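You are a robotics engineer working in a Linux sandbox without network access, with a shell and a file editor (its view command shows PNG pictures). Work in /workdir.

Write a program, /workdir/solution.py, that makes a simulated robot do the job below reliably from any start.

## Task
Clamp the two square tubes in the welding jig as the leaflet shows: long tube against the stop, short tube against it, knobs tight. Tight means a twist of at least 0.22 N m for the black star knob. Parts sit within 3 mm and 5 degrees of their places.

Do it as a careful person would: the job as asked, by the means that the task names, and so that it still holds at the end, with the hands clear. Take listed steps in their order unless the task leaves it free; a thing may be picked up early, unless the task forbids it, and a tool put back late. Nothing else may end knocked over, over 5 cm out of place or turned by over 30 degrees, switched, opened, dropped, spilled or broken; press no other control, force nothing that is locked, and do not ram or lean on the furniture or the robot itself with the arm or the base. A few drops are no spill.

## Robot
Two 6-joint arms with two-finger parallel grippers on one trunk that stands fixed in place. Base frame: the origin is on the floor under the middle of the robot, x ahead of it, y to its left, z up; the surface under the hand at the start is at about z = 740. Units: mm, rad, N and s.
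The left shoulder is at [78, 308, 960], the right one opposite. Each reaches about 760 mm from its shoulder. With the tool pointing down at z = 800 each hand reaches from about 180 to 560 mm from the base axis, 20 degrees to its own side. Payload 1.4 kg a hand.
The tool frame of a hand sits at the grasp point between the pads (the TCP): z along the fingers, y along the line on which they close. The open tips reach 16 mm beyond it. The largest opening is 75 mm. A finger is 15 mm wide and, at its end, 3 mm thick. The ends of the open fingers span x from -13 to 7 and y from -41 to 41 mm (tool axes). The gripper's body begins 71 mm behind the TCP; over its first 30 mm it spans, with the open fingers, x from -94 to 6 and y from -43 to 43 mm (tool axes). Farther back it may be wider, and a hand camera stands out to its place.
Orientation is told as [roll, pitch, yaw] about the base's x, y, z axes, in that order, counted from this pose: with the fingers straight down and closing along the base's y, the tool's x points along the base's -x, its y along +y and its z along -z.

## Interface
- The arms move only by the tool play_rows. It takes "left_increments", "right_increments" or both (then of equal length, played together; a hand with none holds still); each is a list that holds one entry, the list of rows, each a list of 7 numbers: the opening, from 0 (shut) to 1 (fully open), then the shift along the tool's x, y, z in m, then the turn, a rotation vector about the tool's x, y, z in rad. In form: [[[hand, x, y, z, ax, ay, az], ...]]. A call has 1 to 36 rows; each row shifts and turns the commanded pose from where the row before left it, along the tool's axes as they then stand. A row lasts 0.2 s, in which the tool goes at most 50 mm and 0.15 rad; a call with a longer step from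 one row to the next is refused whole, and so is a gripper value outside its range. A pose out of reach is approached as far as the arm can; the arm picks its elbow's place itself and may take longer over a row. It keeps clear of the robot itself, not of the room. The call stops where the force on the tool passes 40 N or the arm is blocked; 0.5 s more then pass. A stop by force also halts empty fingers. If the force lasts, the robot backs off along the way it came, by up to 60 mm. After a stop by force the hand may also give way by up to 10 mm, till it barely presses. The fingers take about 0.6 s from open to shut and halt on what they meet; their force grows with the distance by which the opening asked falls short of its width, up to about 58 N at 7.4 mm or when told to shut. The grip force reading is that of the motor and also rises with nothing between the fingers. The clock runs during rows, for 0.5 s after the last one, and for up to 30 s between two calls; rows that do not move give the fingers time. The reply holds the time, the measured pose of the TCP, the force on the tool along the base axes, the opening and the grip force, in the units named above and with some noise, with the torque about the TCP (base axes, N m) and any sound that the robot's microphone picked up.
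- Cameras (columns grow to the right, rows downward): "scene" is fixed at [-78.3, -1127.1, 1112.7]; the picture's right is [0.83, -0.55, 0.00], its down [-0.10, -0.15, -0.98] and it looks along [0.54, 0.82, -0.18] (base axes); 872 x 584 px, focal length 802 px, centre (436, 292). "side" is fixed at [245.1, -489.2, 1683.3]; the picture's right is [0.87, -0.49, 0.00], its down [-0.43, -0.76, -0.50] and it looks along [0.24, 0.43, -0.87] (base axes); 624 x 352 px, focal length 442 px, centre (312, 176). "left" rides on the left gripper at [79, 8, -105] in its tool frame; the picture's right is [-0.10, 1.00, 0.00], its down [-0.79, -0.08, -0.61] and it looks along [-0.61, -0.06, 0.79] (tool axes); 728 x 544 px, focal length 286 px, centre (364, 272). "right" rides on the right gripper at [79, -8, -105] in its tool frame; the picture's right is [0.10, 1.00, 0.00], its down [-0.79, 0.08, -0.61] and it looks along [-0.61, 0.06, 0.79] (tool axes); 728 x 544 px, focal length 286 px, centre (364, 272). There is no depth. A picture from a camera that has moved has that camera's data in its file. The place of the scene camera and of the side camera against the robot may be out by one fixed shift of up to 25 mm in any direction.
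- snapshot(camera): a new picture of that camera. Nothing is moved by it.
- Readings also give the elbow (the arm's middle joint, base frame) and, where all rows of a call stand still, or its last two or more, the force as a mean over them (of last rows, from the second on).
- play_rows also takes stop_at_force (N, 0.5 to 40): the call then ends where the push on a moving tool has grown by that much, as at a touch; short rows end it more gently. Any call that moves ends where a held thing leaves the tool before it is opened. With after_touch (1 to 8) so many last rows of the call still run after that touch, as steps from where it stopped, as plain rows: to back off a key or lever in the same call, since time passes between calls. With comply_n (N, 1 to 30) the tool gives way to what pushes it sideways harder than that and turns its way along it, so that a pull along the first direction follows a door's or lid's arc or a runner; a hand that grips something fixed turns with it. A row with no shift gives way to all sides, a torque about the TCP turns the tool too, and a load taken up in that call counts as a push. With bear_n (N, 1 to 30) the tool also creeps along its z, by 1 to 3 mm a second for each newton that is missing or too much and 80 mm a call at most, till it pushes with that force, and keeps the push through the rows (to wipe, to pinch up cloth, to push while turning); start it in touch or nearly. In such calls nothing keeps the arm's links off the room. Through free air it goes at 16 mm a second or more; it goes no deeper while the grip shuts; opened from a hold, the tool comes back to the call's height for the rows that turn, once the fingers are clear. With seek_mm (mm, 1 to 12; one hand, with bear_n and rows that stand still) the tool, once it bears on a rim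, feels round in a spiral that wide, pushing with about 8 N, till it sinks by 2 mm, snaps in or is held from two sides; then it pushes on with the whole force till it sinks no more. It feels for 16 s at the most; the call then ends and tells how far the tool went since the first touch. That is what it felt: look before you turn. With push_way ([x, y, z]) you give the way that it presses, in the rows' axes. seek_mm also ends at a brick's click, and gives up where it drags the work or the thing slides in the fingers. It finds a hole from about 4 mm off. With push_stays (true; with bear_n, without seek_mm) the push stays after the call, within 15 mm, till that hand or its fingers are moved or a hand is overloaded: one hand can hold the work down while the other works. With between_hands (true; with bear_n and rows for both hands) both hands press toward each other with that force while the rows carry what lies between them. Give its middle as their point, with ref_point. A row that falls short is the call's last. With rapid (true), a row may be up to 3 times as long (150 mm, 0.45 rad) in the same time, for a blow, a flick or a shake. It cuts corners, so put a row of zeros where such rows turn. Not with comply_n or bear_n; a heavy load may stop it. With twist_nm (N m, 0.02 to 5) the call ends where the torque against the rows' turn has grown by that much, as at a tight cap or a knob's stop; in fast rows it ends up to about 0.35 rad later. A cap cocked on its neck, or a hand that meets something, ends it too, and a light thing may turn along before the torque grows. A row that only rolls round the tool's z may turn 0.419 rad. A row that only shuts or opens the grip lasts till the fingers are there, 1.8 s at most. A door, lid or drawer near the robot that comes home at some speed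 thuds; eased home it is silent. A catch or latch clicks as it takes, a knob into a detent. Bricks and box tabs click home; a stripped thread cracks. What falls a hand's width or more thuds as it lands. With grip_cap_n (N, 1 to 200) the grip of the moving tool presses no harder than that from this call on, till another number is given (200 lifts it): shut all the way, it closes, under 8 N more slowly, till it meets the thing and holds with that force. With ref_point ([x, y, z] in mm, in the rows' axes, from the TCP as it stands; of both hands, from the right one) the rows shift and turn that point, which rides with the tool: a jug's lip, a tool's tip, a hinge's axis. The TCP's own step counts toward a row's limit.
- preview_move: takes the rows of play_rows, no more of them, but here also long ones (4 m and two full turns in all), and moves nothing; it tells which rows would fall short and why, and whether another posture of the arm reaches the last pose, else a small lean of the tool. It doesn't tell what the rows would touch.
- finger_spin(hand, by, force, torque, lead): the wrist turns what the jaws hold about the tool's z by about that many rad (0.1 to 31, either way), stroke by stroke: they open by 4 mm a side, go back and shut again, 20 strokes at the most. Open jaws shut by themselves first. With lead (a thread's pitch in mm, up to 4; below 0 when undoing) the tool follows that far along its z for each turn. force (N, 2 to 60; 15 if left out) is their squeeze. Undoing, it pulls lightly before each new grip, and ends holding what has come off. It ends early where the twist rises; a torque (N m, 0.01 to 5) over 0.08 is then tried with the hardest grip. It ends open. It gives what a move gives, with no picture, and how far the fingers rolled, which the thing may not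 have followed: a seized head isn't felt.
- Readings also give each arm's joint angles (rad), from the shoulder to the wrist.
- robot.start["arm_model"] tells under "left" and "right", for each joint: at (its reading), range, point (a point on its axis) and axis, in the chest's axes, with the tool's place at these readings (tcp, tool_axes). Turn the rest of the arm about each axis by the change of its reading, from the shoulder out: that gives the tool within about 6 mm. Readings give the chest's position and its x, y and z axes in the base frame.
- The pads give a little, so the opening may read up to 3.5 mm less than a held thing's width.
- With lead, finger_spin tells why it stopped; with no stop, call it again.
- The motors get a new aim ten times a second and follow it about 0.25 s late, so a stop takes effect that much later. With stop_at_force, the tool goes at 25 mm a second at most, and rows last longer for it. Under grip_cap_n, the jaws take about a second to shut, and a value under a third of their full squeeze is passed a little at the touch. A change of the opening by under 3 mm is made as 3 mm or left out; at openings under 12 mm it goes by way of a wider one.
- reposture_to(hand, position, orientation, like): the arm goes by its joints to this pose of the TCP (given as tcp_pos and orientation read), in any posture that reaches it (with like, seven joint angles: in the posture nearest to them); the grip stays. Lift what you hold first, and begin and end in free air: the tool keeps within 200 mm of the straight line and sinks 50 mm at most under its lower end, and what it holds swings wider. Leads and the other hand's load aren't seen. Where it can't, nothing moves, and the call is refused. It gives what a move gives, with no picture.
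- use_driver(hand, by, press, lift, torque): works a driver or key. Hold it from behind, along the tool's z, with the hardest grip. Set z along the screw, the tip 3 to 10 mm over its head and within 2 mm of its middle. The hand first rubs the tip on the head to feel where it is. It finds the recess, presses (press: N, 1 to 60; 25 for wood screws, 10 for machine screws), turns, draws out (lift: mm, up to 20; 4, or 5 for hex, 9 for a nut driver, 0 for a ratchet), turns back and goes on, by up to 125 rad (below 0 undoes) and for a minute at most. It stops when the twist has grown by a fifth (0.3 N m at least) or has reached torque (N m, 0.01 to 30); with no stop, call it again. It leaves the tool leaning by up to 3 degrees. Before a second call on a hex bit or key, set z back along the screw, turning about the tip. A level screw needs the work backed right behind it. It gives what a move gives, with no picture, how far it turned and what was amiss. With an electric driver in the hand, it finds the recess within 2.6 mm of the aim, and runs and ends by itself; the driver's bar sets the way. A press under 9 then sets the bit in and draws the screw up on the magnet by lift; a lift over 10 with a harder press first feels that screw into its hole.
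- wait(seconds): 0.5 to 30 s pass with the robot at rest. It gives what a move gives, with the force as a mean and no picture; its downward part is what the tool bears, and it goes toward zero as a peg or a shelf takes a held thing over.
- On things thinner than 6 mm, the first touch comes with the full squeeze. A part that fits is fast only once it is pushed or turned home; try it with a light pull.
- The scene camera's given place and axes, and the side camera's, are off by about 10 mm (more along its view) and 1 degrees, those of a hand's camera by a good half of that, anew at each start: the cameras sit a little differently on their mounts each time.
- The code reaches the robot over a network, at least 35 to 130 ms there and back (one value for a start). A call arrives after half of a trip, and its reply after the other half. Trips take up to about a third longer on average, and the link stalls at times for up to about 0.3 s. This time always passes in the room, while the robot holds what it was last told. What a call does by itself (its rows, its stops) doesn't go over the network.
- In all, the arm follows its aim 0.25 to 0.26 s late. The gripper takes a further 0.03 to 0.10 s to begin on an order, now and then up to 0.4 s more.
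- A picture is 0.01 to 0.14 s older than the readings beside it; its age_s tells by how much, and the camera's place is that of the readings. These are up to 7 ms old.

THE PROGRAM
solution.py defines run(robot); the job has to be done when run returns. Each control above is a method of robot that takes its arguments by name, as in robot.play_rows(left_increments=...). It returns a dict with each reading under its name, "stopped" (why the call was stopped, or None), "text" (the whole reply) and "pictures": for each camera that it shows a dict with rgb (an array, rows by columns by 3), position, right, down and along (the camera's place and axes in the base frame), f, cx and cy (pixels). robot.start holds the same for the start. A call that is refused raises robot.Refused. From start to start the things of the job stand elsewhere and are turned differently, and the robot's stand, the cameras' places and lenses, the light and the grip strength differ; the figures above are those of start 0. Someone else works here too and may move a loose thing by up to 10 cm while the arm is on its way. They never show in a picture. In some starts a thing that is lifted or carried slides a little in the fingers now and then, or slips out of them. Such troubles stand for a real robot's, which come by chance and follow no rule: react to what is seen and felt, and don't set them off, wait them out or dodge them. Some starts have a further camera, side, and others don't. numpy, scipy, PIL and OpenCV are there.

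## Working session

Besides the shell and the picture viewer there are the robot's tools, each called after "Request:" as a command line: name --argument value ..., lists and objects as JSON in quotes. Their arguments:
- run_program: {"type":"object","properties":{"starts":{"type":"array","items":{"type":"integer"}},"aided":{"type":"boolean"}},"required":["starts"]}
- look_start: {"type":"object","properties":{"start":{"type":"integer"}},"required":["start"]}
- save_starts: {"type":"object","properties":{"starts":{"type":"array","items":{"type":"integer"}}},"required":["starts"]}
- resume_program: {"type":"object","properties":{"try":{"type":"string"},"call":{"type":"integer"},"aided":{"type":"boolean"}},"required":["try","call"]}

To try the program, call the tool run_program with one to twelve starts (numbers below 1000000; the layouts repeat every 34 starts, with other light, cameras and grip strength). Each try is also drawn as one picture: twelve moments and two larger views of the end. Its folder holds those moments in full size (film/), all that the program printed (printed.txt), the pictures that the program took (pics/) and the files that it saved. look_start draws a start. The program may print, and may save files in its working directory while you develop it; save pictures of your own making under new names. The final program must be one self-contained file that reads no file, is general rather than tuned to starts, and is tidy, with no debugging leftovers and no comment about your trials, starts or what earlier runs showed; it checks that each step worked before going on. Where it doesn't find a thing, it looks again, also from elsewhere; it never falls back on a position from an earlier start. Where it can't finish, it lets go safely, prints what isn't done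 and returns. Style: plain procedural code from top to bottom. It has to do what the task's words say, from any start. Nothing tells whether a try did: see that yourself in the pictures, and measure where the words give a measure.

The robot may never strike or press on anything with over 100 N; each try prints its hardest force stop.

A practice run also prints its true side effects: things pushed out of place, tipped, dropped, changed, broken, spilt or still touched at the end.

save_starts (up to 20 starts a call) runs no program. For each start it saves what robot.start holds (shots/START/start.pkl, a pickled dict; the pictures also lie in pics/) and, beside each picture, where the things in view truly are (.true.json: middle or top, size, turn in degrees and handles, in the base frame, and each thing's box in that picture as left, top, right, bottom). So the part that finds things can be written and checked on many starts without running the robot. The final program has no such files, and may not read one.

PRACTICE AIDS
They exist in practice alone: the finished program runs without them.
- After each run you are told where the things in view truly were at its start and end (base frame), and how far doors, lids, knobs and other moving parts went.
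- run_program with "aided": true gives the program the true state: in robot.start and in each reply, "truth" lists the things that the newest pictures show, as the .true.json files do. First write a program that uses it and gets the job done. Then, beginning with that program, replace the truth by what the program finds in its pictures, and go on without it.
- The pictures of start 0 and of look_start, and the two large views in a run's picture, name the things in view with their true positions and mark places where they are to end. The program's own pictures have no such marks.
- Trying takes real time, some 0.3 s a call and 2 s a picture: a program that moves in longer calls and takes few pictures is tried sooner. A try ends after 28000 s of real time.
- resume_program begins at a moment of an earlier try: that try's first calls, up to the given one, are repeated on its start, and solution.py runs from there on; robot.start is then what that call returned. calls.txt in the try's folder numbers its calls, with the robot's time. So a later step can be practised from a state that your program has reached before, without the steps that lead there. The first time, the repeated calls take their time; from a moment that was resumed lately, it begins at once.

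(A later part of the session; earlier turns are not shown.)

```bash
cd /workdir && cat src/h_act.py
```

```text
# ---------------------------------------------------------------- keeping track of the things

SURVEY = [(-150, 200), (-150, 400), (10, 410), (170, 400), (170, 220), (10, 240)]


def others_than(cell, thing):
    return [other for other in cell.things if other is not thing and all(other is not arm.held for arm in cell.arms)]


def middle_of(thing):
    return carry(thing.pose, SHAPES[thing.kind].middle)


def refit(cell, thing, views, prior):
    """Bring a thing's pose up to date. Tells whether the views show it about where it was."""
    model, others = SHAPES[thing.kind], others_than(cell, thing)
    fit = best_of(fit_pose(views, model, guess, prior, others, slack=0.5 * (len(views) > 1))
                  for guess in [thing.pose, *search(views, model, [thing.pose], 14, others)])
    log("  refit", thing.kind, fit.score, fit.count, difference(fit.pose, thing.pose, model.middle) * [1, 1, 1, 57, 57, 57])  #DBG
    there = fit.score > 0.55 and fit.count > 20
    if there:
        thing.pose = grounded(cell, thing.kind, fit.pose)
    return there


def look_over(cell, arm, places, count, near=260):
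    take_turn(cell, arm)
    return [view for x, y in places for view in look_at(cell, arm, np.array([x, y, BENCH]), near, near + 60, count)]


def look_for(cell, kind):
    """Search for a missing thing: around where it was last, farther around, and then all over the bench."""
    place, anywhere = cell.last_seen.get(kind, np.zeros(3)), np.array(SURVEY + [(0, 70), (-160, 40), (150, 70)])
    arms = sorted(cell.arms, key=lambda arm: size(carry(arm.base, shoulder(arm.hand))[:2] - place[:2]))
    rounds = [([(arm, anywhere * [1, SIDE[arm.hand]], 3, 230) for arm in arms], 1000)]
    if kind in cell.last_seen:
        rounds[:0] = [([(arms[0], [place[:2]], 4, 200)], 150), ([(arms[0], circle(100, 0, place, 5)[:, :2], 2, 220)], 260)]
    views = []
    for tours, reach in rounds:
        if missing(cell, kind):
            cell.ground = STUD_TOP
            views += [view for tour in tours for view in look_over(cell, *tour)]
            cell.ground = BENCH
            review(cell, views, place, reach)


def review(cell, views, place, reach):
    """Check the loose things within reach of a place against new views, and add those that turn up."""
    gone = []
    for thing in cell.things:
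        chosen = best_views(views, middle_of(thing), [], 5)
        if not thing.placed and size((middle_of(thing) - place)[:2]) < reach and len(chosen) > 2:
            gone += [] if refit(cell, thing, chosen, rest_leeway(thing.kind)) else [thing]
    cell.things = [thing for thing in cell.things if thing not in gone]
    cell.last_seen.update({thing.kind: middle_of(thing) for thing in gone})
    detect(cell, views, np.maximum(place[:2] - reach, WORK_LOW), np.minimum(place[:2] + reach, WORK_HIGH))
    cell.things += [thing for thing in gone if thing.kind in SLABS and missing(cell, thing.kind)]


def lose(cell, thing, why):
    """Strike a thing off the list, so that it is looked for again."""
    cell.things.remove(thing)
    cell.last_seen[thing.kind] = middle_of(thing)
    raise Trouble("the %s %s" % (thing.kind, why))


def plate_in(cell, view):
    """Where this view shows the plate; this takes up what the calibration leaves."""
    plate = cell.things[0]
    for prior in (leeway(1, 0.2), leeway(3, 0.8)):
        fit = fit_pose([view], SHAPES["plate"], plate.pose, prior, others_than(cell, plate), slack=0)
        if fit.score > 0.6:
            break
    log("  plate", fit.score, fit.count, difference(fit.pose, plate.pose, np.zeros(3)) * [1, 1, 1, 57, 57, 57])  #DBG
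    return fit.pose if fit.score > 0.5 else plate.pose


# ---------------------------------------------------------------- holding

def miss(arm, tool):
    return difference(tool_of(arm), tool, np.zeros(3))


def settle(arm, tool, within):
    for _ in range(4):
        glide(arm, tool)
        if size(miss(arm, tool)[:3]) < within:
            break


def backed_off(tool, distance):
    """The tool's pose farther up, in the plane of the fingers."""
    return shifted(tool, distance * unit(Z - tool[2, 1] * tool[:3, 1]))


def check_held(cell, arm):
    """Make sure that the held thing is still between the fingers."""
    thing = arm.held
    thing.pose = tool_of(arm) @ arm.grip
    if arm.width < 0.5 * arm.held_width:
        arm.held = None
        lose(cell, thing, "slipped out of the fingers")


def measure_grip(cell, arm, view, level=None):
    """Measure how the held thing sits between the fingers. With a level, it rests at that height."""
    check_held(cell, arm)
    model, tool, guess = SHAPES[arm.held.kind], view.tool, view.tool @ arm.grip
    pads, view.held = carry(tool, PADS), []
    lever = pads - carry(guess, model.middle)
    if level is None:
        prior = leeway((1.5, 0.4, 1.5), (1, 6, 1.5), tool[:3, :3], lever)
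    else:
        guess = shifted(guess, (level - guess[2, 3]) * Z)
        prior = leeway((1.5, 0.4, 1.5), (1, 3, 1.5), tool[:3, :3], lever) + leeway((99, 99, 0.7), 99)
    fit = fit_pose([view], model, guess, prior, spreads=(4, 3, 2, 1.5, 1, 1), slack=0)
    if fit.score < 0.7 and fit.count > 30:
        slips = [nudged(guess, np.r_[-slide * Z, swing * DEG * tool[:3, 1]], pads)
                 for slide in ((0, 4, 8, 12) if level is None else (0,)) for swing in (0, 10, -10, 22, -22, 36, -36)]
        slipped = best_of(fit_pose([view], model, slip, prior, spreads=(4, 3, 2, 1.5, 1, 1), slack=0) for slip in slips)
        fit = slipped if slipped.score > max(fit.score + 0.1, 0.6) else fit
    log("  in hand", level, fit.score, fit.count, difference(inverse(tool) @ fit.pose, arm.grip, carry(inverse(arm.grip), 8 * Z)) * [1, 1, 1, 57, 57, 57], "width", arm.width)  #DBG
    if fit.score < 0.3 and fit.count > 30 and level is None:
        raise Trouble("the %s sits oddly in the fingers" % arm.held.kind)
    if fit.score > 0.45:
        arm.grip = inverse(tool) @ fit.pose
    view.held = [Record(kind=arm.held.kind, pose=tool @ arm.grip, halo=1.5)]


def pick_up(cell, plan):
    arm, thing = plan.arm, plan.thing
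    take_turn(cell, arm)
    offset, arm.opening = inverse(thing.pose) @ plan.tool, FULL_OPENING
    travel_above(cell, arm, backed_off(plan.tool, 40), 10)
    if not refit(cell, thing, [look(arm)], leeway((3, 3, 0.7), (2, 2, 4))):
        lose(cell, thing, "is no longer where it was")
    tool = thing.pose @ offset
    askew = min((inverse(offset) @ likeness for likeness, _ in likenesses(thing.kind)), key=lambda grip: size(grip - plan.grip))
    slant = size(difference(askew, plan.grip, np.zeros(3))[3:])
    opening = arm.opening = plan.width + 15 * slant + 2 * FINGER_ROOM
    glide(arm, backed_off(tool, 30))
    settle(arm, tool, 2)
    log("  at grip", miss(arm, tool) * [1, 1, 1, 57, 57, 57], arm.force, "slant", slant / DEG)  #DBG
    if size(miss(arm, tool)[:3]) < 5:
        if slant > 0.2:
            glide(arm, backed_off(tool, -16 * slant), 0.07, free=False)
        set_fingers(arm, 0)
    log("  closed", miss(arm, tool) * [1, 1, 1, 57, 57, 57], arm.width, arm.force, arm.reply[arm.hand + "_finger_force"])  #DBG
    if not plan.width - 5 < arm.width < plan.width + 4 + 15 * slant:
        set_fingers(arm, opening)
        glide(arm, backed_off(tool, 45))
        lose(cell, thing, "was not gripped as meant")
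    astray = difference(inverse(tool_of(arm)) @ tool, np.eye(4), np.zeros(3))
    arm.held, arm.held_width = thing, plan.width
    arm.grip = nudged(plan.grip, astray * [1, 0, 1, 0, 1, 0], np.zeros(3))
    rise = sunk(height_map(cell, 4, [thing]), thing.kind, thing.pose[None])[0]
    glide(arm, shifted(tool_of(arm), (rise + 20) * Z), 0.2)
    check_held(cell, arm)
    if slant > 0.05 and arm.width > plan.width + 1 and thing.kind != "knob":
        arm.grip, arm.held_width = askew, round(arm.width)
        raise Trouble("the %s is held askew" % thing.kind)


def let_go(arm):
    """Ease off, open the fingers and draw them back."""
    tool = tool_of(arm)
    glide(arm, tool, free=False)
    set_fingers(arm, arm.held_width + 2 * FINGER_ROOM)
    thing, arm.held = arm.held, None
    thing.pose = tool @ arm.grip
    if thing.kind == "bridge":
        tool = tool @ frame(-30 * Z)
        glide(arm, tool, 0.3)
    glide(arm, backed_off(tool, 45), 0.3)


def advance(arm, tool, way, start, end):
    """Move the tool by stages along a way through a pose till it is held up. Tells how far it got."""
    for stage in np.linspace(start, end, int(np.ceil((end - start) / 5)) + 1):
        glide(arm, shifted(tool, stage * way), 0.07, free=False)
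        got = miss(arm, tool)[:3] @ way
        log("    stage", stage, miss(arm, tool) * [1, 1, 1, 57, 57, 57], arm.force)  #DBG
        if stage - got > 5.5:
            break
    return got


def has_room(cell, arm, tool):
    """Whether the hand can take this pose, give or take a little."""
    joints, reachable = eased(arm, tool[None])
    lean = size(difference(true_tool(arm, joints[0]), tool, np.zeros(3))[3:])
    gap = clearance(height_map(cell, 2, [arm.held]), tool[None], hand_points(arm.held_width))[0]
    return reachable[0] and lean < 4 * DEG and gap > -3


def seat(cell, arm, target, depth):
    """Lower the held thing into its place by light taps, with a new look and aim after each."""
    level = None
    for tap in range(20):
        view = look(arm)
        measure_grip(cell, arm, view)
        if not has_room(cell, arm, target @ inverse(arm.grip)):
            raise Trouble("the %s has shifted in the fingers" % arm.held.kind)
        plate = plate_in(cell, view)
        if level is not None:
            measure_grip(cell, arm, view, carry(plate, target[:3, 3])[2] + level)
            log("  touch off", difference(view.tool @ arm.grip, plate @ target, np.zeros(3)) * [1, 1, 1, 57, 57, 57])  #DBG
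        spiral = turn(Z, 2.4 * tap) @ X * 0.6 * max(tap - 3, 0) ** 0.5
        tool = shifted(plate @ target @ inverse(arm.grip), spiral)
        for height in (13, 9, 5):
            glide(arm, shifted(tool, (depth + height) * Z), 0.2)
        left = -advance(arm, tool, -Z, 7 - depth, 12)
        check_held(cell, arm)
        if left < depth - 5:
            log("  seated after", tap + 1, left)  #DBG
            return
        level = depth - 0.5 if abs(left - depth) < 4 else None
        if level is None:
            glide(arm, shifted(tool_of(arm), 10 * Z), 0.2)
    raise Trouble("the %s doesn't go into its place" % arm.held.kind)


def set_down(cell, arm, tool):
    """Put the held thing down on the level or into a hole, to be taken with another grip."""
    target = tool @ arm.grip
    in_hole = arm.held.kind in PINNED and np.linalg.norm(HOLES - target[:3, 3], axis=1).min() < 1
    travel_above(cell, arm, tool, 25 + PIN * in_hole)
    if in_hole:
        seat(cell, arm, target, PIN)
    else:
        with contextlib.suppress(Trouble):
            measure_grip(cell, arm, look(arm))
        advance(arm, target @ inverse(arm.grip), -Z, -3, 12)
    let_go(arm)


def shove(cell, tube, goal):
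    """Slide a tube along its cradles with the shut fingers, till it touches."""
    plan = plan_shove(cell, tube, goal)
    log("shove", plan.arm.hand, plan.cost, plan.touch[:3, 2], plan.touch[:3, 1])  #DBG
    if not np.isfinite(plan.cost):
        raise Trouble("no hand can push the %s home" % tube.kind)
    arm = plan.arm
    take_turn(cell, arm)
    arm.opening = 0
    travel_above(cell, arm, plan.start, 30)
    settle(arm, plan.start, 2)
    glide(arm, shifted(plan.touch, 16 * goal[:3, 0]), 0.07, free=False)
    log("  shoved", miss(arm, plan.touch) * [1, 1, 1, 57, 57, 57], arm.force)  #DBG
    gap = -miss(arm, plan.touch)[:3] @ goal[:3, 0]
    glide(arm, plan.start, 0.2)
    arm.opening, tube.pose = FULL_OPENING, shifted(goal, -max(gap, 0) * goal[:3, 0])
    glide(arm, shifted(plan.start, 30 * Z))
    if gap > 4:
        raise Trouble("the %s doesn't slide home" % tube.kind)


def free_hand(cell, arm):
    """Set down what the hand holds at a handy free place, or else right below it, and open the fingers."""
    if arm.held:
        grip = Record(tools=inverse(arm.grip)[None], widths=np.array([arm.held_width]), drawbacks=np.zeros(1))
        stations, drawbacks = way_stations(cell, arm.held, 400)
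        costs, tools = grip_costs(arm, height_map(cell, 4, [arm.held]), arm.held.kind, stations, grip, likenesses(arm.held.kind))
        costs = costs[:, 0] + np.where(drawbacks > 0, drawbacks, 5)
        if np.isfinite(costs.min()):
            with contextlib.suppress(Trouble):
                glide(arm, shifted(tool_of(arm), 30 * Z))
                set_down(cell, arm, tools[costs.argmin(), 0].astype(float))
    if arm.held:
        advance(arm, tool_of(arm), -Z, 5, tool_of(arm)[2, 3] - BENCH)
        let_go(arm)
    if arm.opening == 0:
        set_fingers(arm, arm.width + 2 * FINGER_ROOM)


# ---------------------------------------------------------------- screwing

THREAD_LENGTH, THREAD_PITCH = 7.3, 1.25
KNOB_WIDTH = 35.4
TIGHT = 0.48


def turn_knob(arm, poses, start, end):
    """One stroke; where the knob resists, on by small steps. Tells whether it has become tight."""
    angle = start
    while angle < end - 1:
        if follow(arm, eased(arm, poses(np.r_[np.arange(angle + 10, end, 10), end]))[0], 0.65, free=False, twist_nm=0.3):
            return False
        angle = max(angle + 1, angle - miss(arm, poses([angle])[0])[5] / DEG)
        twists = [0.0]
        while angle < end + 6 and (len(twists) < 5 or max(twists[-2:]) > 0.12):
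            angle += 3
            follow(arm, eased(arm, poses([angle]))[0], free=False)
            twists.append(arm.reply[arm.hand + "_ft_torque"][2])
            log("    twist", angle, twists[-1], miss(arm, poses([angle])[0]) * [1, 1, 1, 57, 57, 57], arm.reply["stopped"], [line for line in arm.reply["text"].split("\n") if "sound" in line or "crack" in line])  #DBG
            if np.mean(twists[-2:]) > TIGHT:
                return True
    return False


def screw_down(cell, knob, goal):
    """Turn a knob that sits on its stud, stroke by stroke, till it is tight."""
    plan = plan_strokes(cell, knob, goal)
    log("strokes", plan.arm.hand, plan.cost, plan.start, plan.end, "tilt", np.arcsin(plan.tool[2, :2]) / DEG, plan.tool[:3, 3])  #DBG
    if not np.isfinite(plan.cost):
        raise Trouble("no hand can turn the knob")
    arm, height = plan.arm, np.clip(knob.pose[2, 3] - goal[2, 3], 0, THREAD_LENGTH)

    def poses(angles, rise=0):
        return shifted(goal, (max(height, 0) + rise) * Z) @ frames(np.zeros(3), spins(2, -np.array(angles) * DEG)) @ plan.tool

    take_turn(cell, arm)
    arm.opening = KNOB_WIDTH + 2 * FINGER_ROOM
    travel_above(cell, arm, poses([plan.start])[0], 35)
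    goal = plate_in(cell, look(arm)) @ goal
    settle(arm, poses([plan.start])[0], 2)
    tight = False
    while not tight and height > -THREAD_LENGTH:
        set_fingers(arm, 0)
        if not 26 < arm.width < KNOB_WIDTH + 2:
            break
        tight = turn_knob(arm, functools.partial(poses, rise=-2 * (height > 4)), plan.start, plan.end)
        log("  stroke", height, arm.width, miss(arm, poses([plan.end])[0]) * [1, 1, 1, 57, 57, 57], arm.force, arm.reply[arm.hand + "_ft_torque"])  #DBG
        height -= THREAD_PITCH * (plan.end - plan.start) / 360
        if not tight:
            set_fingers(arm, KNOB_WIDTH + 2 * FINGER_ROOM)
            follow(arm, eased(arm, poses(np.arange(plan.end, plan.start - 1, -10)))[0])
    arm.held, arm.held_width, arm.grip = knob, KNOB_WIDTH, inverse(plan.tool)
    let_go(arm)
    return tight
```

```bash
cd /workdir && cat src/i_job.py && cat src/a_geom.py
```

```text
# ---------------------------------------------------------------- the job

TUBE_LEVEL = 20.5
STEPS = [("cradle", spun(Z, PI / 2, (50, 50, 0))), ("cradle", spun(Z, PI / 2, (50, -50, 0))),
         ("cradle", frame((0, 0, 0))), ("cradle", frame((-50, 0, 0))), ("stop", frame((50, 100, 0))),
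         ("long tube", spun(Z, PI / 2, (50, -11.5, TUBE_LEVEL))), ("short tube", frame((-22.5, 0, TUBE_LEVEL))),
         ("bridge", frame((-25, 0, 0)))] + [("knob", frame((*stud, 41))) for stud in STUDS]
# How far above its place a thing first meets the jig.
ENTRY = {"cradle": PIN, "stop": PIN, "long tube": 16, "short tube": 16, "bridge": STUD_TOP - 33, "knob": STUD_TOP - 41}


def get_ready(cell):
    """Calibrate both arms and find the parts."""
    for arm in cell.arms:
        park(cell, arm)
    views = []
    for arm in cell.arms[::-1]:
        take_turn(cell, arm)
        arm.base = cell.arms[-1].base
        lock_on_plate(cell, arm)
        views += gauge_arm(cell, arm)
        views += look_over(cell, arm, np.array(SURVEY) * [1, SIDE[arm.hand]], 2)
    for view in views:
        view.tool = true_tool(view.arm, view.joints, view.sense)
        view.camera = view.tool @ camera_mount(view.arm.hand, view.arm.flaws)
    cell.ground = BENCH
    detect(cell, views)
    for slab in [thing for thing in cell.things if thing.kind in SLABS]:
        refit(cell, slab, best_views(views, middle_of(slab), [], 8), rest_leeway(slab.kind))
    for kind in [kind for kind in STOCK if missing(cell, kind)][:1]:
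        look_for(cell, kind)


def fit_in(cell, arm, tool, goal):
    """Put the held thing into its place in the jig. A tube is then pushed along till it touches."""
    thing, target = arm.held, tool @ arm.grip
    travel_above(cell, arm, tool, max(ENTRY[thing.kind] + 12, 38 * (thing.kind in TUBES)))
    seat(cell, arm, target, ENTRY[thing.kind])
    let_go(arm)
    if thing.kind in TUBES:
        shove(cell, thing, goal)


def in_place(cell, thing, goal):
    """Whether the pictures show the thing at the goal. Where the first leaves doubt, more are taken."""
    model, arm = SHAPES[thing.kind], cell.working
    alike = min((goal @ likeness for likeness, _ in likenesses(thing.kind)), key=lambda pose: size(pose - thing.pose))
    prior = leeway((5, 0.7, 1) if thing.kind in TUBES else (0.5, 0.5, 4), (3, 3, 6), goal[:3, :3])
    guesses = [thing.pose] + [shifted(alike, rise * Z) for rise in (0, 6, 12)]
    counted = [1, 1, thing.kind not in ROUND]
    if thing.kind == "knob":
        guesses += [guess @ spun(Z, angle * DEG) for guess in guesses[1:3] for angle in (15, 30, 45)]
    if thing.kind in TUBES:
        guesses += [shifted(alike, -gap * goal[:3, 0]) for gap in (4, 8, 12)]
    views = [look(arm)]
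    for more in (0, 2, 2):
        views += look_at(cell, arm, carry(goal, model.middle), 150, 200, more) if more else []
        for view in views[-more:]:
            view.camera = inverse(plate_in(cell, view)) @ view.camera
        fit = best_of(fit_pose(views, model, guess, prior, others_than(cell, thing), slack=0.3) for guess in guesses)
        error = difference(fit.pose, alike, np.zeros(3))
        ends_seen = goal[:3, 0] @ fit.weight[:3, :3] @ goal[:3, 0] > 1.5
        log("  in place", fit.score, fit.count, error * [1, 1, 1, 57, 57, 57], goal[:3, 0] @ fit.weight[:3, :3] @ goal[:3, 0])  #DBG
        if fit.score > 0.55 and ends_seen and size(error[:3]) < 2.6 and size(error[3:] * counted) < 4 * DEG:
            return True
    if fit.score < 0.55:
        lose(cell, thing, "is not in its place")
    thing.pose = fit.pose
    return False


def bring(cell, kind, goal, variety):
    """Take a thing of this kind one stage toward its place. Returns it once it has arrived."""
    entry = shifted(goal, -TUBE_GAP * goal[:3, 0] * (kind in TUBES))
    loose = [thing for thing in cell.things if thing.kind == kind and not thing.placed]
    in_the_way = [thing for thing in loose if distance_from(cell.things[0], middle_of(thing)) < 0]
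    plan = min((plan_transfer(cell, thing, entry, variety) for thing in in_the_way or loose), key=lambda plan: plan.cost)
    log(kind, plan.arm.hand, plan.cost, "direct" if plan.direct else "VIA", plan.width, "tilt", np.arcsin(plan.tool[2, :2]) / DEG, plan.thing.pose[:3, 3], slope(plan.thing.pose) / DEG)  #DBG
    if not np.isfinite(plan.cost):
        lose(cell, plan.thing, "lies where no grip takes it to its place")
    pick_up(cell, plan)
    tool = plan.target @ inverse(plan.arm.grip)
    if plan.direct:
        fit_in(cell, plan.arm, tool, goal)
        return plan.thing
    set_down(cell, plan.arm, tool)
    return None


def on_stud(cell, goal):
    """The knob that already sits on the stud of this goal, if any."""
    return next((thing for thing in cell.things if thing.kind == "knob" and slope(thing.pose) < 0.2
                 and size((thing.pose - goal)[:2, 3]) < 4 and (thing.pose - goal)[2, 3] < ENTRY["knob"] - 3), None)


def install(cell, kind, goal):
    """Bring a thing into its place and check it there, trying again where something goes wrong."""
    setbacks = 0
    for _ in range(10):
        if missing(cell, kind):
            look_for(cell, kind)
        if all(thing.placed for thing in cell.things if thing.kind == kind):
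            raise Trouble("the %s is not to be found" % kind)
        try:
            thing = on_stud(cell, goal) if kind == "knob" else None
            thing = thing or bring(cell, kind, goal, 0.3 * setbacks)
            if thing:
                fast = kind != "knob" or screw_down(cell, thing, goal)
                if not (in_place(cell, thing, goal) and fast):
                    raise Trouble("the %s does not sit right" % kind)
                thing.pose, thing.placed = goal, True
                return
        except Trouble as trouble:
            print("Trying again:", trouble)
            log("SETBACK", trouble)  #DBG
            setbacks += 1
            free_hand(cell, cell.working)
        checkpoint(cell, "stage")  #DBG
    raise Trouble("the %s does not get into its place" % kind)


def run(robot):
    robot = Counted(robot)  #DBG
    cell, done = set_up(robot), 0
    try:
        get_ready(cell)
        checkpoint(cell, "ready")  #DBG
        for kind, goal in STEPS:
            install(cell, kind, goal)
            checkpoint(cell, kind)  #DBG
            done += 1
    except (Trouble, robot.Refused) as trouble:
        print("Stopped: %s. Not done: %s." % (trouble, ", ".join(kind for kind, _ in STEPS[done:])))
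    dump(cell)  #DBG
    for arm in cell.arms:
        with contextlib.suppress(Trouble, robot.Refused):
            free_hand(cell, arm)
            park(cell, arm)
"""Clamp two square tubes in the welding jig, in the order of the leaflet.

All poses are 4x4 matrices in millimetres in the jig's frame: the origin is the middle of
the plate's top, x points away from the yellow stripe and z up. Each arm calibrates itself
against the plate's hole pattern. Parts are found by fitting their edges in the pictures of
the hand cameras, and are regripped or passed on where one grip can't take them to their place.
"""
import contextlib
import functools
import itertools

import cv2
import numpy as np
from scipy.optimize import least_squares
from scipy.spatial import ConvexHull
from scipy.spatial.transform import Rotation

PI = np.pi
DEG = PI / 180
X, Y, Z = np.eye(3)
HANDS = ("left", "right")
BENCH = -26.0
SLAB = 18.0
PIN = 16.0


class Record:
    """A bundle of named values."""

    def __init__(self, **fields):
        self.__dict__.update(fields)


class Trouble(Exception):
    """A step did not work out."""


# ---------------------------------------------------------------- geometry

def turn(axis, angle):
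    return cv2.Rodrigues(np.asarray(axis, float) * angle)[0]


def frame(place=(0, 0, 0), axes=None):
    pose = np.eye(4)
    pose[:3, 3] = place
    if axes is not None:
        pose[:3, :3] = axes
    return pose


def spins(axis, angles):
    """A stack of turns about the x, y or z axis."""
    first, second = (axis + 1) % 3, (axis + 2) % 3
    axes = np.zeros(np.shape(angles) + (3, 3))
    axes[..., axis, axis] = 1
    axes[..., first, first] = axes[..., second, second] = np.cos(angles)
    axes[..., second, first] = np.sin(angles)
    axes[..., first, second] = -np.sin(angles)
    return axes


def frames(places, axes):
    poses = np.zeros(np.broadcast_shapes(np.shape(places)[:-1], np.shape(axes)[:-2]) + (4, 4))
    poses[..., :3, :3], poses[..., :3, 3], poses[..., 3, 3] = axes, places, 1
    return poses


def spun(axis, angle, place=(0, 0, 0)):
    return frame(place, turn(axis, angle))


def inverse(pose):
    return frame(-pose[:3, :3].T @ pose[:3, 3], pose[:3, :3].T)


def carry(pose, points):
    return np.asarray(points, float) @ pose[:3, :3].T + pose[:3, 3]


def carry_all(poses, points):
    return points @ np.swapaxes(poses[:, :3, :3], 1, 2) + poses[:, None, :3, 3]


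def unit(vectors):
    return vectors / np.maximum(np.linalg.norm(vectors, axis=-1, keepdims=True), 1e-9)


def size(vector):
    return float(np.linalg.norm(vector))


def rotation_vector(axes):
    return Rotation.from_matrix(axes).as_rotvec()


def shifted(poses, shifts):
    return frames(poses[..., :3, 3] + shifts, poses[..., :3, :3])


def nudged(pose, change, pivot):
    """The pose shifted by change[:3] and turned by change[3:] about the pivot."""
    axes = turn(change[3:], 1)
    return frame(pivot + change[:3] - axes @ pivot, axes) @ pose


def difference(pose, origin, pivot):
    """The change that takes origin to pose, for a pivot in their own frame."""
    return np.r_[carry(pose, pivot) - carry(origin, pivot),
                 rotation_vector(pose[:3, :3] @ origin[:3, :3].T)]


def slope(pose):
    return float(np.arccos(np.clip(pose[2, 2], -1, 1)))


def heading(pose):
    return float(np.arctan2(pose[1, 0], pose[0, 0]))


# ---------------------------------------------------------------- shapes

def circle(radius, z, middle=(0, 0), count=28):
    angles = np.arange(count) * 2 * PI / count
    return np.c_[middle[0] + radius * np.cos(angles), middle[1] + radius * np.sin(angles),
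                 np.full(count, float(z))]


def rectangle(x0, x1, y0, y1, z):
    return np.array([[x0, y0, z], [x1, y0, z], [x1, y1, z], [x0, y1, z]], float)


def edge_points(start, end, first, second, step):
    """Points along an edge: place, direction, and the normals of the two faces."""
    count = max(1, round(size(end - start) / step))
    places = start + np.outer((np.arange(count) + 0.5) / count, end - start)
    return np.c_[places, np.tile(np.r_[unit(end - start), first, second], (count, 1))]


def marking(outline, normal, step=2.5):
    ends = np.roll(outline, -1, 0)
    return np.vstack([edge_points(a, b, normal, normal, step) for a, b in zip(outline, ends)])


def loft_edges(low, high, step=2.5):
    """Edges of the body between two outlines that run anticlockwise about low -> high."""
    up = unit(high.mean(0) - low.mean(0))
    next_low, next_high = np.roll(low, -1, 0), np.roll(high, -1, 0)
    sides = unit(np.cross(next_low - low, high - low))
    edges = []
    for i, side in enumerate(sides):
        edges += [edge_points(low[i], next_low[i], -up, side, step),
                  edge_points(high[i], next_high[i], up, side, step),
                  edge_points(low[i], high[i], sides[i - 1], side, step)]
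    return np.vstack(edges)


def solid(corners):
    """A convex body: its corners and the planes that bound it."""
    hull = ConvexHull(corners)
    planes = np.unique(hull.equations.round(4), axis=0)
    return Record(corners=hull.points[hull.vertices], planes=planes)


def block(x0, x1, y0, y1, z0, z1):
    return solid(np.vstack([rectangle(x0, x1, y0, y1, z0), rectangle(x0, x1, y0, y1, z1)]))


def shape(lofts, marks=(), solids=None, step=2.5):
    """A rigid thing made of lofts; solids stand in for them where they aren't convex."""
    edges = np.vstack([loft_edges(low, high, step) for low, high in lofts] + list(marks))
    bend = np.sum(edges[:, 6:9] * edges[:, 9:12], axis=1)
    solids = solids or [solid(np.vstack(loft)) for loft in lofts]
    corners = np.vstack([body.corners for body in solids])
    low, high = corners.min(0), corners.max(0)
    return Record(edges=edges, sharp=(bend < 0.85) | (bend > 0.99999), solids=solids, corners=corners,
                  bounds=[block(*np.c_[low, high].ravel())], middle=(low + high) / 2, radius=size(high - low) / 2)


def profile(points, x):
    return np.array([[x, y, z] for y, z in points], float)


def pin_lofts():
    return [(circle(7.8, -14.5), circle(7.8, 0)), (circle(6.3, -PIN), circle(7.8, -14.5))]


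def cradle_shape():
    wall = [(13.1, 8), (13.1, 20.4), (14.8, 24), (19, 24), (19, 0)]
    outline = wall[::-1] + [(-y, z) for y, z in wall]
    solids = [block(-11, 11, -19, 19, 0, 8), solid(np.vstack(sum(pin_lofts(), ())))]
    solids += [solid([[x, side * y, z] for y, z in wall + [(13.1, 0)] for x in (-11, 11)]) for side in (-1, 1)]
    return shape([(profile(outline, -11), profile(outline, 11)), *pin_lofts()], solids=solids, step=2)


def stop_shape():
    body = (circle(11.5, 0), circle(11.5, 34))
    return shape([body, *pin_lofts()], solids=[solid(np.vstack(body)), solid(np.vstack(sum(pin_lofts(), ())))])


def knob_shape():
    radii = 16.2 + 1.5 * np.cos(np.arange(36) * PI / 3)
    star = circle(1, 0, count=36) * radii[:, None]
    under, over = star + 14 * Z, star + np.outer(np.minimum(43 - radii, 28), Z)
    hub = (circle(10, 0), circle(10, 14))
    solids = [solid(np.vstack(hub)), solid(np.vstack([circle(14.5, 14, count=12), circle(14.5, 28, count=12)]))]
    solids += [solid(np.vstack([ring[(lobe + np.array([-1, 0, 1, 17, 18, 19])) % 36] for ring in (under, over)]))
               for lobe in (0, 6, 12)]
    marks = [marking(circle(4.1, 28, count=12), Z), marking(circle(4.6, 0, count=12), -Z), marking(circle(15, 28), Z)]
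    return shape([(under, over), hub], marks, solids)


def tube_shape(length):
    square = np.array([(-1, -1), (1, -1), (1, 1), (-1, 1)])
    bores = [marking(profile(10.9 * square, end * length / 2), end * X, 1.5) for end in (-1, 1)]
    return shape([(profile(12.5 * square, -length / 2), profile(12.5 * square, length / 2))], bores, step=3)


def bridge_shape():
    outline = [(-72, 0), (-64.5, 0), (-64.5, 33), (64.5, 33), (64.5, 0), (72, 0), (72, 41), (-72, 41)]
    solids = [block(-11, 11, -72, 72, 33, 41), block(-11, 11, -72, -64.5, 0, 33), block(-11, 11, 64.5, 72, 0, 33)]
    marks = [marking(circle(4.6, z, (0, y), 16), normal, 2) for y in (-45, 45) for z, normal in ((41, Z), (33, -Z))]
    return shape([(profile(outline, -11), profile(outline, 11))], marks, solids, step=3)


def slab_shape(depth, width):
    low, high = (rectangle(-depth / 2, depth / 2, -width / 2, width / 2, z) for z in (0, SLAB))
    return shape([], [marking(high, Z, 8)], [solid(np.vstack([low, high]))])


HOLES = np.array([[x, y, 0.0] for x in (-50, 0, 50) for y in (-100, -50, 0, 50, 100)])
RINGS = [(50, 50), (50, -50), (0, 0), (-50, 0), (50, 100)]
STUDS = [(-25, 45), (-25, -45)]
STUD_TOP = 55.0


def plate_shape():
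    slab = (rectangle(-85, 85, -135, 135, -12), rectangle(-85, 85, -135, 135, 0))
    marks = [marking(circle(8.15, 0, hole, 16), Z) for hole in HOLES]
    marks += [marking(circle(12.6, 0, ring, 16), Z, 5) for ring in RINGS]
    marks.append(marking(rectangle(-82.4, -71.9, -131, 131, 0), Z, 6))
    solids = [block(-85, 85, -135, 135, BENCH, 0)]
    solids += [solid(np.vstack([circle(4.6, z, stud, 8) for z in (0, STUD_TOP)])) for stud in STUDS]
    plate = shape([slab], marks, solids, step=8)
    on_top = plate.edges[:, 2] > -0.1
    plate.edges, plate.sharp = plate.edges[on_top], plate.sharp[on_top]
    return plate


def leaflet_shape():
    """The room behind the plate in which the leaflet leans, as a flight of steps."""
    steps = [block(235 + 25 * k, 600, -255, min(222 + 10 * k, 260), BENCH, BENCH + 40 * (k + 1)) for k in range(8)]
    return shape([], [marking(rectangle(235, 600, -255, 222, BENCH), Z, 500)], steps)


SHAPES = {"plate": plate_shape(), "board": slab_shape(280, 240), "rack": slab_shape(240, 160),
          "cradle": cradle_shape(), "stop": stop_shape(), "knob": knob_shape(),
          "long tube": tube_shape(200), "short tube": tube_shape(120), "bridge": bridge_shape(),
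          "leaflet": leaflet_shape()}
SHAPES["cradle"].core = np.array([[x, y, z] for x in (-6, 6) for y, z in ((0, 3), (-16, 6), (16, 6), (-16, 17), (16, 17))])
SHAPES["stop"].core = np.vstack([circle(6, z, count=4) for z in (8, 26)])
SHAPES["knob"].core = circle(10, 20, count=8)
SHAPES["bridge"].core = np.outer(np.arange(-60, 61, 15), Y) + 37 * Z
SHAPES["long tube"].core = np.outer(np.arange(-80, 81, 20), X)
SHAPES["short tube"].core = np.outer(np.arange(-40, 41, 10), X)

# Sections of a finger: z, x of its far edge, and its thickness.
FINGER = [(16, -8, 3), (-10, -30, 7.5), (-30, -50, 15.5), (-44, -78, 21.5), (-52, -94, 25), (-66, -94, 25)]
FINGER_FRONT = 6.0
FULL_OPENING = 75.0


def finger_sections(width, side):
    inner = side * width / 2
    return [rectangle(far, FINGER_FRONT, inner, inner + side * thick, z) for z, far, thick in FINGER]


def hand_solids(width):
    """Fingers and body of a gripper in its tool frame."""
    solids = [block(-94, 7, -52, 52, -101, -63)]
    for side in (-1, 1):
        sections = finger_sections(width, side)
        solids += [solid(np.vstack(pair)) for pair in zip(sections, sections[1:])]
    return solids


def surface(corners, step):
    """Points on the faces of a body with eight corners, given as two rings of four."""
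    counts = [int(np.ceil(size(corners[k] - corners[0]) / step)) + 1 for k in (1, 3, 4)]
    grid = np.stack(np.meshgrid(*[np.linspace(0, 1, count) for count in counts]), -1).reshape(-1, 3)
    u, v, w = grid[np.any((grid == 0) | (grid == 1), axis=1)].T
    ring = np.c_[(1 - u) * (1 - v), u * (1 - v), u * v, (1 - u) * v]
    return np.c_[ring * (1 - w[:, None]), ring * w[:, None]] @ corners


@functools.lru_cache
def hand_points(width):
    """Points on the fingers, body, wrist and camera of a gripper."""
    boxes = [(-94, 7, -52, 52, -101, -66), (-84, -4, -40, 40, -200, -101), (73, 97, -20, 20, -125, -101)]
    points = [surface(np.vstack([rectangle(*box[:4], z) for z in box[4:]]), 20) for box in boxes]
    for side in (-1, 1):
        sections = finger_sections(width, side)
        points += [surface(np.vstack(pair), step) for pair, step in
                   zip(zip(sections, sections[1:]), (6, 8, 12, 16, 20))]
    return np.unique(np.vstack(points).round(1), axis=0)
```

```bash
cd /workdir && cat src/b_arm.py src/c_fit.py src/d_calib.py
```

```text
# ---------------------------------------------------------------- the arms' kinematics

SIDE = {"left": 1, "right": -1}
TOOL_DOWN = np.diag([-1.0, 1.0, -1.0])
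WRIST_TO_TCP = np.array([44, 0, 166.3])
UPPER_ARM, FOREARM, CRANK, WRIST_LINK = 264.0, np.hypot(245, 60), np.arctan2(60, 245), 74.0
JOINT_LOW = np.array([-2.2, -0.9, CRANK + 0.36, -1.49, -1.49, -2.01])
JOINT_HIGH = np.array([2.2, 2.0, 2.75, 1.49, 1.49, 2.01])
FRICTION_LAG = np.array([2, 6, 1, 3, 4, 3]) * 1e-3
BEAM = block(-150, 152, -430, 430, 800, 872)
HAND_HULL = np.vstack([rectangle(-94, 7, -52, 52, -52), rectangle(-94, 7, -52, 52, -101), rectangle(-84, -4, -40, 40, -160),
                       rectangle(73, 97, -20, 20, -101), rectangle(73, 97, -20, 20, -125), rectangle(-8, 6, -40, 40, 16)])

# How an arm differs from its readings: base (6), joint zeros (5), sag (4), play (6), camera (6).
USUAL_FLAWS = np.r_[np.zeros(11), np.array([0.04, 0.04, 0.36, 0.8, -0.09, -0.02, 0, -0.02, -0.045, -0.05]) * DEG,
                    np.zeros(6)]
FLAW_SPREADS = np.r_[60, 60, 20, np.array([1.2, 1.2, 10, 2, 2, 2.5, 2.5, 3, 0.03, 0.04, 0.2, 0.3]) * DEG,
                     np.full(6, 0.03 * DEG), 5, 5, 5, np.full(3, 0.6 * DEG)]


def shoulder(hand):
    return np.array([60.0, 300.0 * SIDE[hand], 960.0])


def linkage(hand, joints):
    """The tool's pose in the base frame, and a point on and the direction of each joint's axis."""
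    axes = spins(2, joints[..., 0])
    place = shoulder(hand) + 0 * axes[..., 0]
    pivots, directions = [place], [axes[..., 2]]
    links = [(20, 0, 0), (0, 0, UPPER_ARM), (245, 0, 60), (0, 0, -WRIST_LINK), (0, 0, 0)]
    for joint, (link, axis, zero) in enumerate(zip(links, (1, 1, 1, 0, 2), (0, PI / 2, PI / 2, 0, 0)), 1):
        place = place + axes @ np.array(link, float)
        pivots.append(place)
        directions.append(axes[..., axis])
        axes = axes @ spins(axis, joints[..., joint] - zero)
    axes = axes @ TOOL_DOWN
    return frames(place + axes @ WRIST_TO_TCP, axes), np.stack(pivots, -2), np.stack(directions, -2)


def forward(hand, joints):
    return linkage(hand, joints)[0]


def backward(hand, poses):
    """Joint angles for tool poses in the base frame; those out of reach get a straight elbow."""
    wrist = poses[..., :3, 3] - poses[..., :3, :3] @ WRIST_TO_TCP - shoulder(hand)
    swing = np.arctan2(wrist[..., 1], wrist[..., 0])
    rest = spins(2, -swing) @ poses[..., :3, :3] @ TOOL_DOWN
    pitch = np.arctan2(rest[..., 0, 2], rest[..., 2, 2])
    out = np.hypot(wrist[..., 0], wrist[..., 1]) + WRIST_LINK * np.sin(pitch) - 20
    up = wrist[..., 2] + WRIST_LINK * np.cos(pitch)
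    bend = np.arccos(np.clip((out ** 2 + up ** 2 - UPPER_ARM ** 2 - FOREARM ** 2) / (2 * UPPER_ARM * FOREARM), -1, 1))
    lift = np.arctan2(out, up) - np.arctan2(FOREARM * np.sin(bend), UPPER_ARM + FOREARM * np.cos(bend))
    return np.stack([swing, lift, bend + CRANK, pitch + PI - lift - bend - CRANK,
                     np.arcsin(np.clip(-rest[..., 1, 2], -1, 1)), np.arctan2(rest[..., 1, 0], rest[..., 1, 1])], -1)


def gravity_torques(hand, joints):
    """What the arm's own weight puts on each joint, in N m."""
    tool, pivots, directions = linkage(hand, joints)
    wrist, along = pivots[..., 4, :], tool[..., :3, 2]
    masses = [(1.4, pivots[..., 1:3, :].mean(-2)), (1.0, pivots[..., 2:4, :].mean(-2)), (0.45, wrist),
              (0.35, wrist + 25 * along), (0.7, wrist + 80 * along)]
    torques = np.zeros(joints.shape)
    for carriers, (mass, middle) in enumerate(masses, 2):
        moments = np.cross(middle[..., None, :] - pivots, -9.81e-3 * mass * Z)
        torques[..., :carriers] += np.sum(moments * directions, -1)[..., :carriers]
    return torques


def joint_errors(hand, flaws, joints, sense):
    sag = gravity_torques(hand, joints) * np.r_[0, flaws[11:15], 0]
    return np.r_[0, flaws[6:11]] + sag + flaws[15:21] * sense


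def base_pose(arm, flaws):
    """The robot's base frame, as this arm sees it in the jig's frame."""
    return arm.base @ nudged(np.eye(4), flaws[:6], shoulder(arm.hand))


def true_tool(arm, joints, sense=0, flaws=None):
    """Where the tool really is at these readings."""
    flaws = arm.flaws if flaws is None else flaws
    return base_pose(arm, flaws) @ forward(arm.hand, joints + joint_errors(arm.hand, flaws, joints, sense))


def solve(arm, poses):
    """The readings at which the tool really has these poses, and which of them can be reached."""
    bent = backward(arm.hand, inverse(base_pose(arm, arm.flaws)) @ poses)
    joints, near = bent.copy(), (spare_travel(bent).min(-1) > -0.2) & (bent[..., 2] > CRANK + 0.1)
    for _ in range(2):
        joints[near] = bent[near] - joint_errors(arm.hand, arm.flaws, joints[near], 0)
    return joints, near & (spare_travel(joints).min(-1) > 0)


def spare_travel(joints):
    return np.minimum(joints - JOINT_LOW, JOINT_HIGH - joints)


def distance_to_link(points, start, end):
    link, offsets = (end - start)[..., None, :], points - start[..., None, :]
    shares = np.clip(np.sum(offsets * link, -1) / np.sum(link * link, -1), 0, 1)
    return np.linalg.norm(offsets - shares[..., None] * link, axis=-1)


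def body_gap(hand, joints):
    """How far the hand stays from the robot's beam, from the arms' feet and from its own upper arm."""
    tool, pivots, _ = linkage(hand, joints)
    points, foot = carry_all(tool, HAND_HULL), shoulder("left")
    beam = np.linalg.norm(points - np.clip(points, BEAM.corners.min(0), BEAM.corners.max(0)), axis=-1) - 12
    feet = distance_to_link(np.abs(points), foot - 90 * Z, foot) - 75
    return np.min([beam, feet, distance_to_link(points, pivots[:, 1], pivots[:, 2]) - 65], axis=(0, 2))


def orthonormal(columns):
    left, _, right = np.linalg.svd(np.transpose(columns))
    return left @ right


def camera_mount(hand, flaws=np.zeros(27)):
    side = SIDE[hand]
    axes = orthonormal([[-0.0975 * side, 0.9952, 0], [-0.787, -0.077 * side, -0.6121],
                        [-0.6092, -0.0596 * side, 0.7908]])
    return frame([79.2, 7.8 * side, -105] + flaws[21:24], turn(flaws[24:27], 1) @ axes)


def joints_read(hand, reply):
    angles, side = reply[hand + "_joint angles"], SIDE[hand]
    return np.array([-side * angles[0], angles[1], angles[3], angles[4], side * (angles[5] - PI / 2), side * angles[6]])


def refined(hand, joints, pose):
    """The coarse joint readings, brought into line with a finer reading of the tool's pose."""
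    tool, pivots, directions = linkage(hand, joints)
    rates = np.r_[np.cross(directions, tool[:3, 3] - pivots).T, 200 * directions.T]
    change = difference(pose, tool, np.zeros(3)) * [1, 1, 1, 200, 200, 200]
    return joints + np.linalg.solve(rates.T @ rates + 30 ** 2 * np.eye(6), rates.T @ change)


# ---------------------------------------------------------------- fitting edges

def project(view, points):
    """Pixels and depths of points."""
    local = (points - view.camera[:3, 3]) @ view.camera[:3, :3]
    depth = np.maximum(local[..., 2], 1e-3)
    return local[..., :2] / depth[..., None] * view.focal + view.centre, depth


def rays(view, pixels):
    pixels = np.asarray(pixels, float)
    local = np.concatenate([(pixels - view.centre) / view.focal, np.ones(pixels.shape[:-1] + (1,))], -1)
    return local @ view.camera[:3, :3].T


def on_level(view, pixels, z):
    """Where the rays of pixels meet a level plane."""
    along, eye = rays(view, pixels), view.camera[:3, 3]
    return eye + along * ((z - eye[2]) / np.minimum(along[..., 2:], -1e-3))


def sample(image, pixels):
    pixels = pixels.astype(np.float32)
    return cv2.remap(image, pixels[..., 0], pixels[..., 1], cv2.INTER_LINEAR,
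                     borderMode=cv2.BORDER_REPLICATE).astype(np.float32)


def hidden(points, eye, solids, margin):
    """Which points the solids, grown by the margin, hide from the eye."""
    covered = np.zeros(len(points), bool)
    for body in solids:
        outside = points @ body.planes[:, :3].T + body.planes[:, 3] - margin
        rate = (eye - points) @ body.planes[:, :3].T
        crossing = -outside / np.where(np.abs(rate) < 1e-9, 1e-9, rate)
        enter = np.where(rate < 0, crossing, 0).max(1)
        leave = np.where(rate >= 0, crossing, 1).min(1)
        covered |= np.minimum(leave, 1) > np.maximum(enter, 0)
    return covered


def in_sight(view, points, others):
    """Which points lie in the picture, behind neither the hand nor other things."""
    pixels, depth = project(view, points)
    height, width = view.clear.shape
    seen = (depth > 20) & np.all((pixels > 4) & (pixels < [width - 5, height - 5]), axis=1)
    columns, rows = np.clip(pixels.round(), 0, [width - 1, height - 1]).astype(int).T
    doubtful = seen & ~view.clear[rows, columns]
    if doubtful.any():
        into = inverse(view.tool)
        seen[doubtful] = ~hidden(carry(into, points[doubtful]), carry(into, view.camera[:3, 3]), view.hand, 1.5)
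    for thing in [*others, *view.held]:
        into, model = inverse(thing.pose), SHAPES[thing.kind]
        local, eye = carry(into, points[seen]), carry(into, view.camera[:3, 3])
        near = hidden(local, eye, model.bounds, thing.halo)
        if near.any():
            near[near] = hidden(local[near], eye, model.solids, thing.halo)
            seen[seen] = ~near
    return seen


def visible_edges(view, model, pose, others):
    eye = carry(inverse(pose), view.camera[:3, 3])
    sight = eye - model.edges[:, :3]
    first = np.sum(sight * model.edges[:, 6:9], axis=1) > 0
    second = np.sum(sight * model.edges[:, 9:12], axis=1) > 0
    edges = model.edges[(first != second) | (first & model.sharp)]
    edges = edges[~hidden(edges[:, :3], eye, model.solids, -0.2)]
    return edges[in_sight(view, carry(pose, edges[:, :3]), others)]


def find_edges(view, pixels, across, spread):
    """Along each line, the offset of the likeliest edge and how clear that edge is."""
    reach = int(np.ceil(2.5 * spread)) + 2
    offsets = np.arange(-reach, reach + 0.1, 0.5)
    lines = pixels[:, None] + offsets[:, None] * across[:, None]
    along = across[:, None, ::-1] * [1, -1]
    colours = sample(view.image, lines + 0.8 * along) + sample(view.image, lines - 0.8 * along)
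    change = (colours[:, 3:] - colours[:, :-3]) / (colours[:, 3:] + colours[:, :-3] + 100).mean(2, keepdims=True) ** 0.5
    grey = change.mean(2)
    strength = np.sqrt(grey ** 2 + 2 * ((change - grey[..., None]) ** 2).sum(2))
    before, here, after = strength[:, :-2], strength[:, 1:-1], strength[:, 2:]
    places = offsets[2:-3] + 0.25 + 0.25 * (after - before) / np.maximum(2 * here - before - after, 1e-6)
    clarity = np.where((here >= before) & (here > after), here ** 2 / (here ** 2 + 0.4), 0)
    best = np.argmax(clarity * here ** 0.3 * np.exp(-0.5 * np.minimum((places / spread) ** 2, 50)), axis=1)
    rows = np.arange(len(pixels))
    clarity = clarity[rows, best]
    return np.where(clarity > 0, places[rows, best], 0), clarity


def edge_equations(view, edges, pose, pivot, spread):
    """Offsets of the picture's edges from the model's, and their rates with a nudge."""
    points = carry(pose, edges[:, :3])
    pixels, depth = project(view, points)
    along = unit(project(view, points + 0.1 * edges[:, 3:6] @ pose[:3, :3].T)[0] - pixels)
    across = along[:, ::-1] * [1, -1]
    offsets, clarity = find_edges(view, pixels, across, spread)
    radial = np.sum(across * (pixels - view.centre), axis=1)
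    pull = np.c_[across * view.focal, -radial] / depth[:, None] @ view.camera[:3, :3].T
    return np.c_[pull, np.cross(points - pivot, pull)], offsets, clarity


def leeway(shift, angle, axes=np.eye(3), lever=np.zeros(3)):
    """The weight of a guess that holds to so many mm and degrees along the axes, at a lever's end."""
    spreads = np.r_[np.broadcast_to(shift, 3), np.broadcast_to(angle, 3) * DEG]
    basis = np.kron(np.eye(2), axes)
    basis[3:, :3] = np.cross(lever, axes.T).T
    return basis @ np.diag(spreads ** -2.0) @ basis.T


def fit_pose(views, model, guess, prior, others=(), spreads=(4, 3, 2, 1.5, 1, 1), slack=0.8):
    """Move the model from the guess onto the edges in the views, each of which may be off by the slack."""
    give = np.diag(np.repeat([slack, 0.15 * DEG * slack], 3) ** 2)
    fit = Record(pose=guess, score=0.0, count=0, weight=np.zeros((6, 6)))
    errors = {view: np.zeros(6) for view in views}
    for step, spread in enumerate(spreads):
        pivot = carry(fit.pose, model.middle)
        if step % 3 == 0:
            seen = {view: visible_edges(view, model, fit.pose, others) for view in views}
        found = {view: edge_equations(view, edges, nudged(fit.pose, errors[view], pivot), pivot, spread)
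                 for view, edges in seen.items() if len(edges)}
        if not found:
            break
        drift = difference(fit.pose, guess, model.middle)
        moves = {view: np.zeros(6) for view in found}
        for _ in range(3):
            terms = {}
            for view, (rates, offsets, clarity) in found.items():
                trusted = rates.T * 0.3 * clarity / (1 + ((offsets - rates @ moves[view]) / spread) ** 2) ** 2
                soften = np.linalg.inv(np.eye(6) + trusted @ rates @ give)
                terms[view] = soften @ trusted @ rates, soften @ trusted @ (offsets + rates @ errors[view])
            fit.weight, pull = map(sum, zip(*terms.values()))
            change = np.linalg.solve(fit.weight + prior, pull - prior @ drift)
            moves = {view: change + give @ (pull - weight @ change) - errors[view] for view, (weight, pull) in terms.items()}
        marks = [clarity * np.exp(-0.5 * (offsets - rates @ moves[view]) ** 2) for view, (rates, offsets, clarity) in found.items()]
        for view in found:
            errors[view] = errors[view] + moves[view] - change
        fit.pose = nudged(fit.pose, change, pivot)
        fit.score, fit.count = float(np.concatenate(marks).mean()), sum(map(len, marks))
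    return fit


def best_of(fits):
    """The fit that the pictures bear out best; one with few edges in sight counts for less."""
    return max(fits, key=lambda fit: fit.score * fit.count / (fit.count + 20))


# ---------------------------------------------------------------- the plate as each arm's gauge

def flatten(view, z, low, high, step):
    """The picture as seen from straight above at one level, and where it is valid."""
    grid = np.meshgrid(np.arange(low[0], high[0], step), np.arange(low[1], high[1], step), [z], indexing="ij")
    pixels, depth = project(view, np.stack(grid, -1)[:, :, 0])
    pixels = np.where(depth[..., None] > 20, pixels, -10).astype(np.float32)
    valid = cv2.remap(view.clear.astype(np.uint8), pixels[..., 0], pixels[..., 1], cv2.INTER_NEAREST) > 0
    return sample(view.image, pixels), valid


def disc(radius, reach):
    offsets = np.arange(-reach, reach + 1)
    inside = np.clip(radius + 0.5 - np.hypot(*np.meshgrid(offsets, offsets)), 0, 1)
    return (inside / inside.sum()).astype(np.float32)


def find_plate(view, middle, reach):
    """The plate's pose from its grid of dark holes, searched within reach of a place."""
    step, low = 2.0, middle[:2] - reach - 140
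    flat, valid = flatten(view, middle[2], low, middle[:2] + reach + 140, step)
    grey = np.log(flat.max(2) + 8)
    angles = np.arange(12) * PI / 6
    around = np.stack([np.roll(cv2.blur(grey, (2, 2)), (round(7 * np.cos(a)), round(7 * np.sin(a))), (0, 1))
                       for a in angles])
    darker = np.sort(around, axis=0)[2] - cv2.filter2D(grey, -1, disc(2.5, 3))
    holes = np.clip(darker / 0.4, 0, 1) * cv2.erode(valid.astype(np.uint8), np.ones((9, 9)))
    holes = cv2.blur(cv2.dilate(holes.astype(np.float32), np.ones((2, 2))), (3, 3))
    rows, columns = holes.shape
    found = []
    for angle, scale in itertools.product(np.arange(-90, 90, 3) * DEG, (0.9, 0.95, 1, 1.05, 1.1)):
        spots = 70 + np.round(HOLES @ turn(Z, angle).T * scale / step).astype(int)
        votes = sum(holes[i:rows - 140 + i, j:columns - 140 + j] for i, j, _ in spots)
        peak = np.unravel_index(votes.argmax(), votes.shape)
        found.append((votes.max(), angle, scale, np.r_[low + step * (np.array(peak) + 70), middle[2]]))
    eye, plate = view.camera[:3, 3], SHAPES["plate"]
    guesses = [frame(middle)] + [spun(Z, angle, eye + (place - eye) / scale)
                                 for _, angle, scale, place in sorted(found, key=lambda entry: -entry[0])[:4]]
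    best = best_of(fit_pose([view], plate, guess, leeway(20, 6), (), (4, 4, 3, 3, 2, 2, 1), 0) for guess in guesses)
    best = best_of(fit_pose([view], plate, best.pose @ spun(Z, half, hole), leeway(5, 2), (), (2, 1), 0)
                   for half in (0, PI) for hole in HOLES)
    return fit_pose([view], plate, best.pose, leeway(5, 2), slack=0)


def sight_plate(arm, view, fit):
    """Keep a view of the plate as evidence of the arm's flaws."""
    weight = fit.weight @ np.linalg.inv(np.eye(6) + np.linalg.inv(leeway(0.3, 0.08)) @ fit.weight)
    values, vectors = np.linalg.eigh((weight + weight.T) / 2)
    arm.sightings.append(Record(joints=view.joints, sense=view.sense, camera=inverse(fit.pose) @ view.camera,
                                gauge=np.sqrt(np.maximum(values, 0))[:, None] * vectors.T))


def calibrate(arm):
    """Fit the arm's flaws to all its sightings of the plate."""
    joints, senses, cameras, gauges = (np.array([getattr(sighting, name) for sighting in arm.sightings])
                                       for name in ("joints", "sense", "camera", "gauge"))
    plates, pivot = np.linalg.inv(cameras), SHAPES["plate"].middle

    def misfits(scaled):
        flaws = USUAL_FLAWS + scaled * FLAW_SPREADS
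        seen = true_tool(arm, joints, senses, flaws) @ camera_mount(arm.hand, flaws) @ plates
        changes = np.c_[seen[:, :3, :3] @ pivot + seen[:, :3, 3] - pivot, rotation_vector(seen[:, :3, :3])]
        errors = np.einsum("nij,nj->ni", gauges, changes)
        return np.r_[(errors / (1 + (errors ** 2).sum(1, keepdims=True) / 20) ** 0.4).ravel(), scaled]

    best = least_squares(misfits, (arm.flaws - USUAL_FLAWS) / FLAW_SPREADS, method="lm", max_nfev=600)
    arm.flaws = USUAL_FLAWS + best.x * FLAW_SPREADS
    arm.misfit = float(np.sqrt(np.mean(best.fun[:-len(best.x)] ** 2)))


def make_view(arm, picture):
    """A picture with the true pose of its camera."""
    reported = frame(picture["position"], orthonormal([picture[name] for name in ("right", "down", "along")]))
    joints = refined(arm.hand, arm.joints, reported @ inverse(camera_mount(arm.hand)))
    tool = true_tool(arm, joints, arm.sense)
    view = Record(image=picture["rgb"], focal=picture["f"], centre=np.array([picture["cx"], picture["cy"]]) - 0.5,
                  camera=tool @ camera_mount(arm.hand, arm.flaws), tool=tool, joints=joints, sense=arm.sense,
                  hand=hand_solids(arm.width), held=[], arm=arm)
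    covered = np.zeros(view.image.shape[:2], np.uint8)
    for body in view.hand:
        pixels = project(view, carry(tool, body.corners))[0]
        cv2.fillConvexPoly(covered, cv2.convexHull(np.clip(pixels, -2e3, 2e3).round().astype(np.int32)), 1)
    view.clear = cv2.dilate(covered, np.ones((15, 15))) == 0
    keep(view)  #DBG
    return view
```

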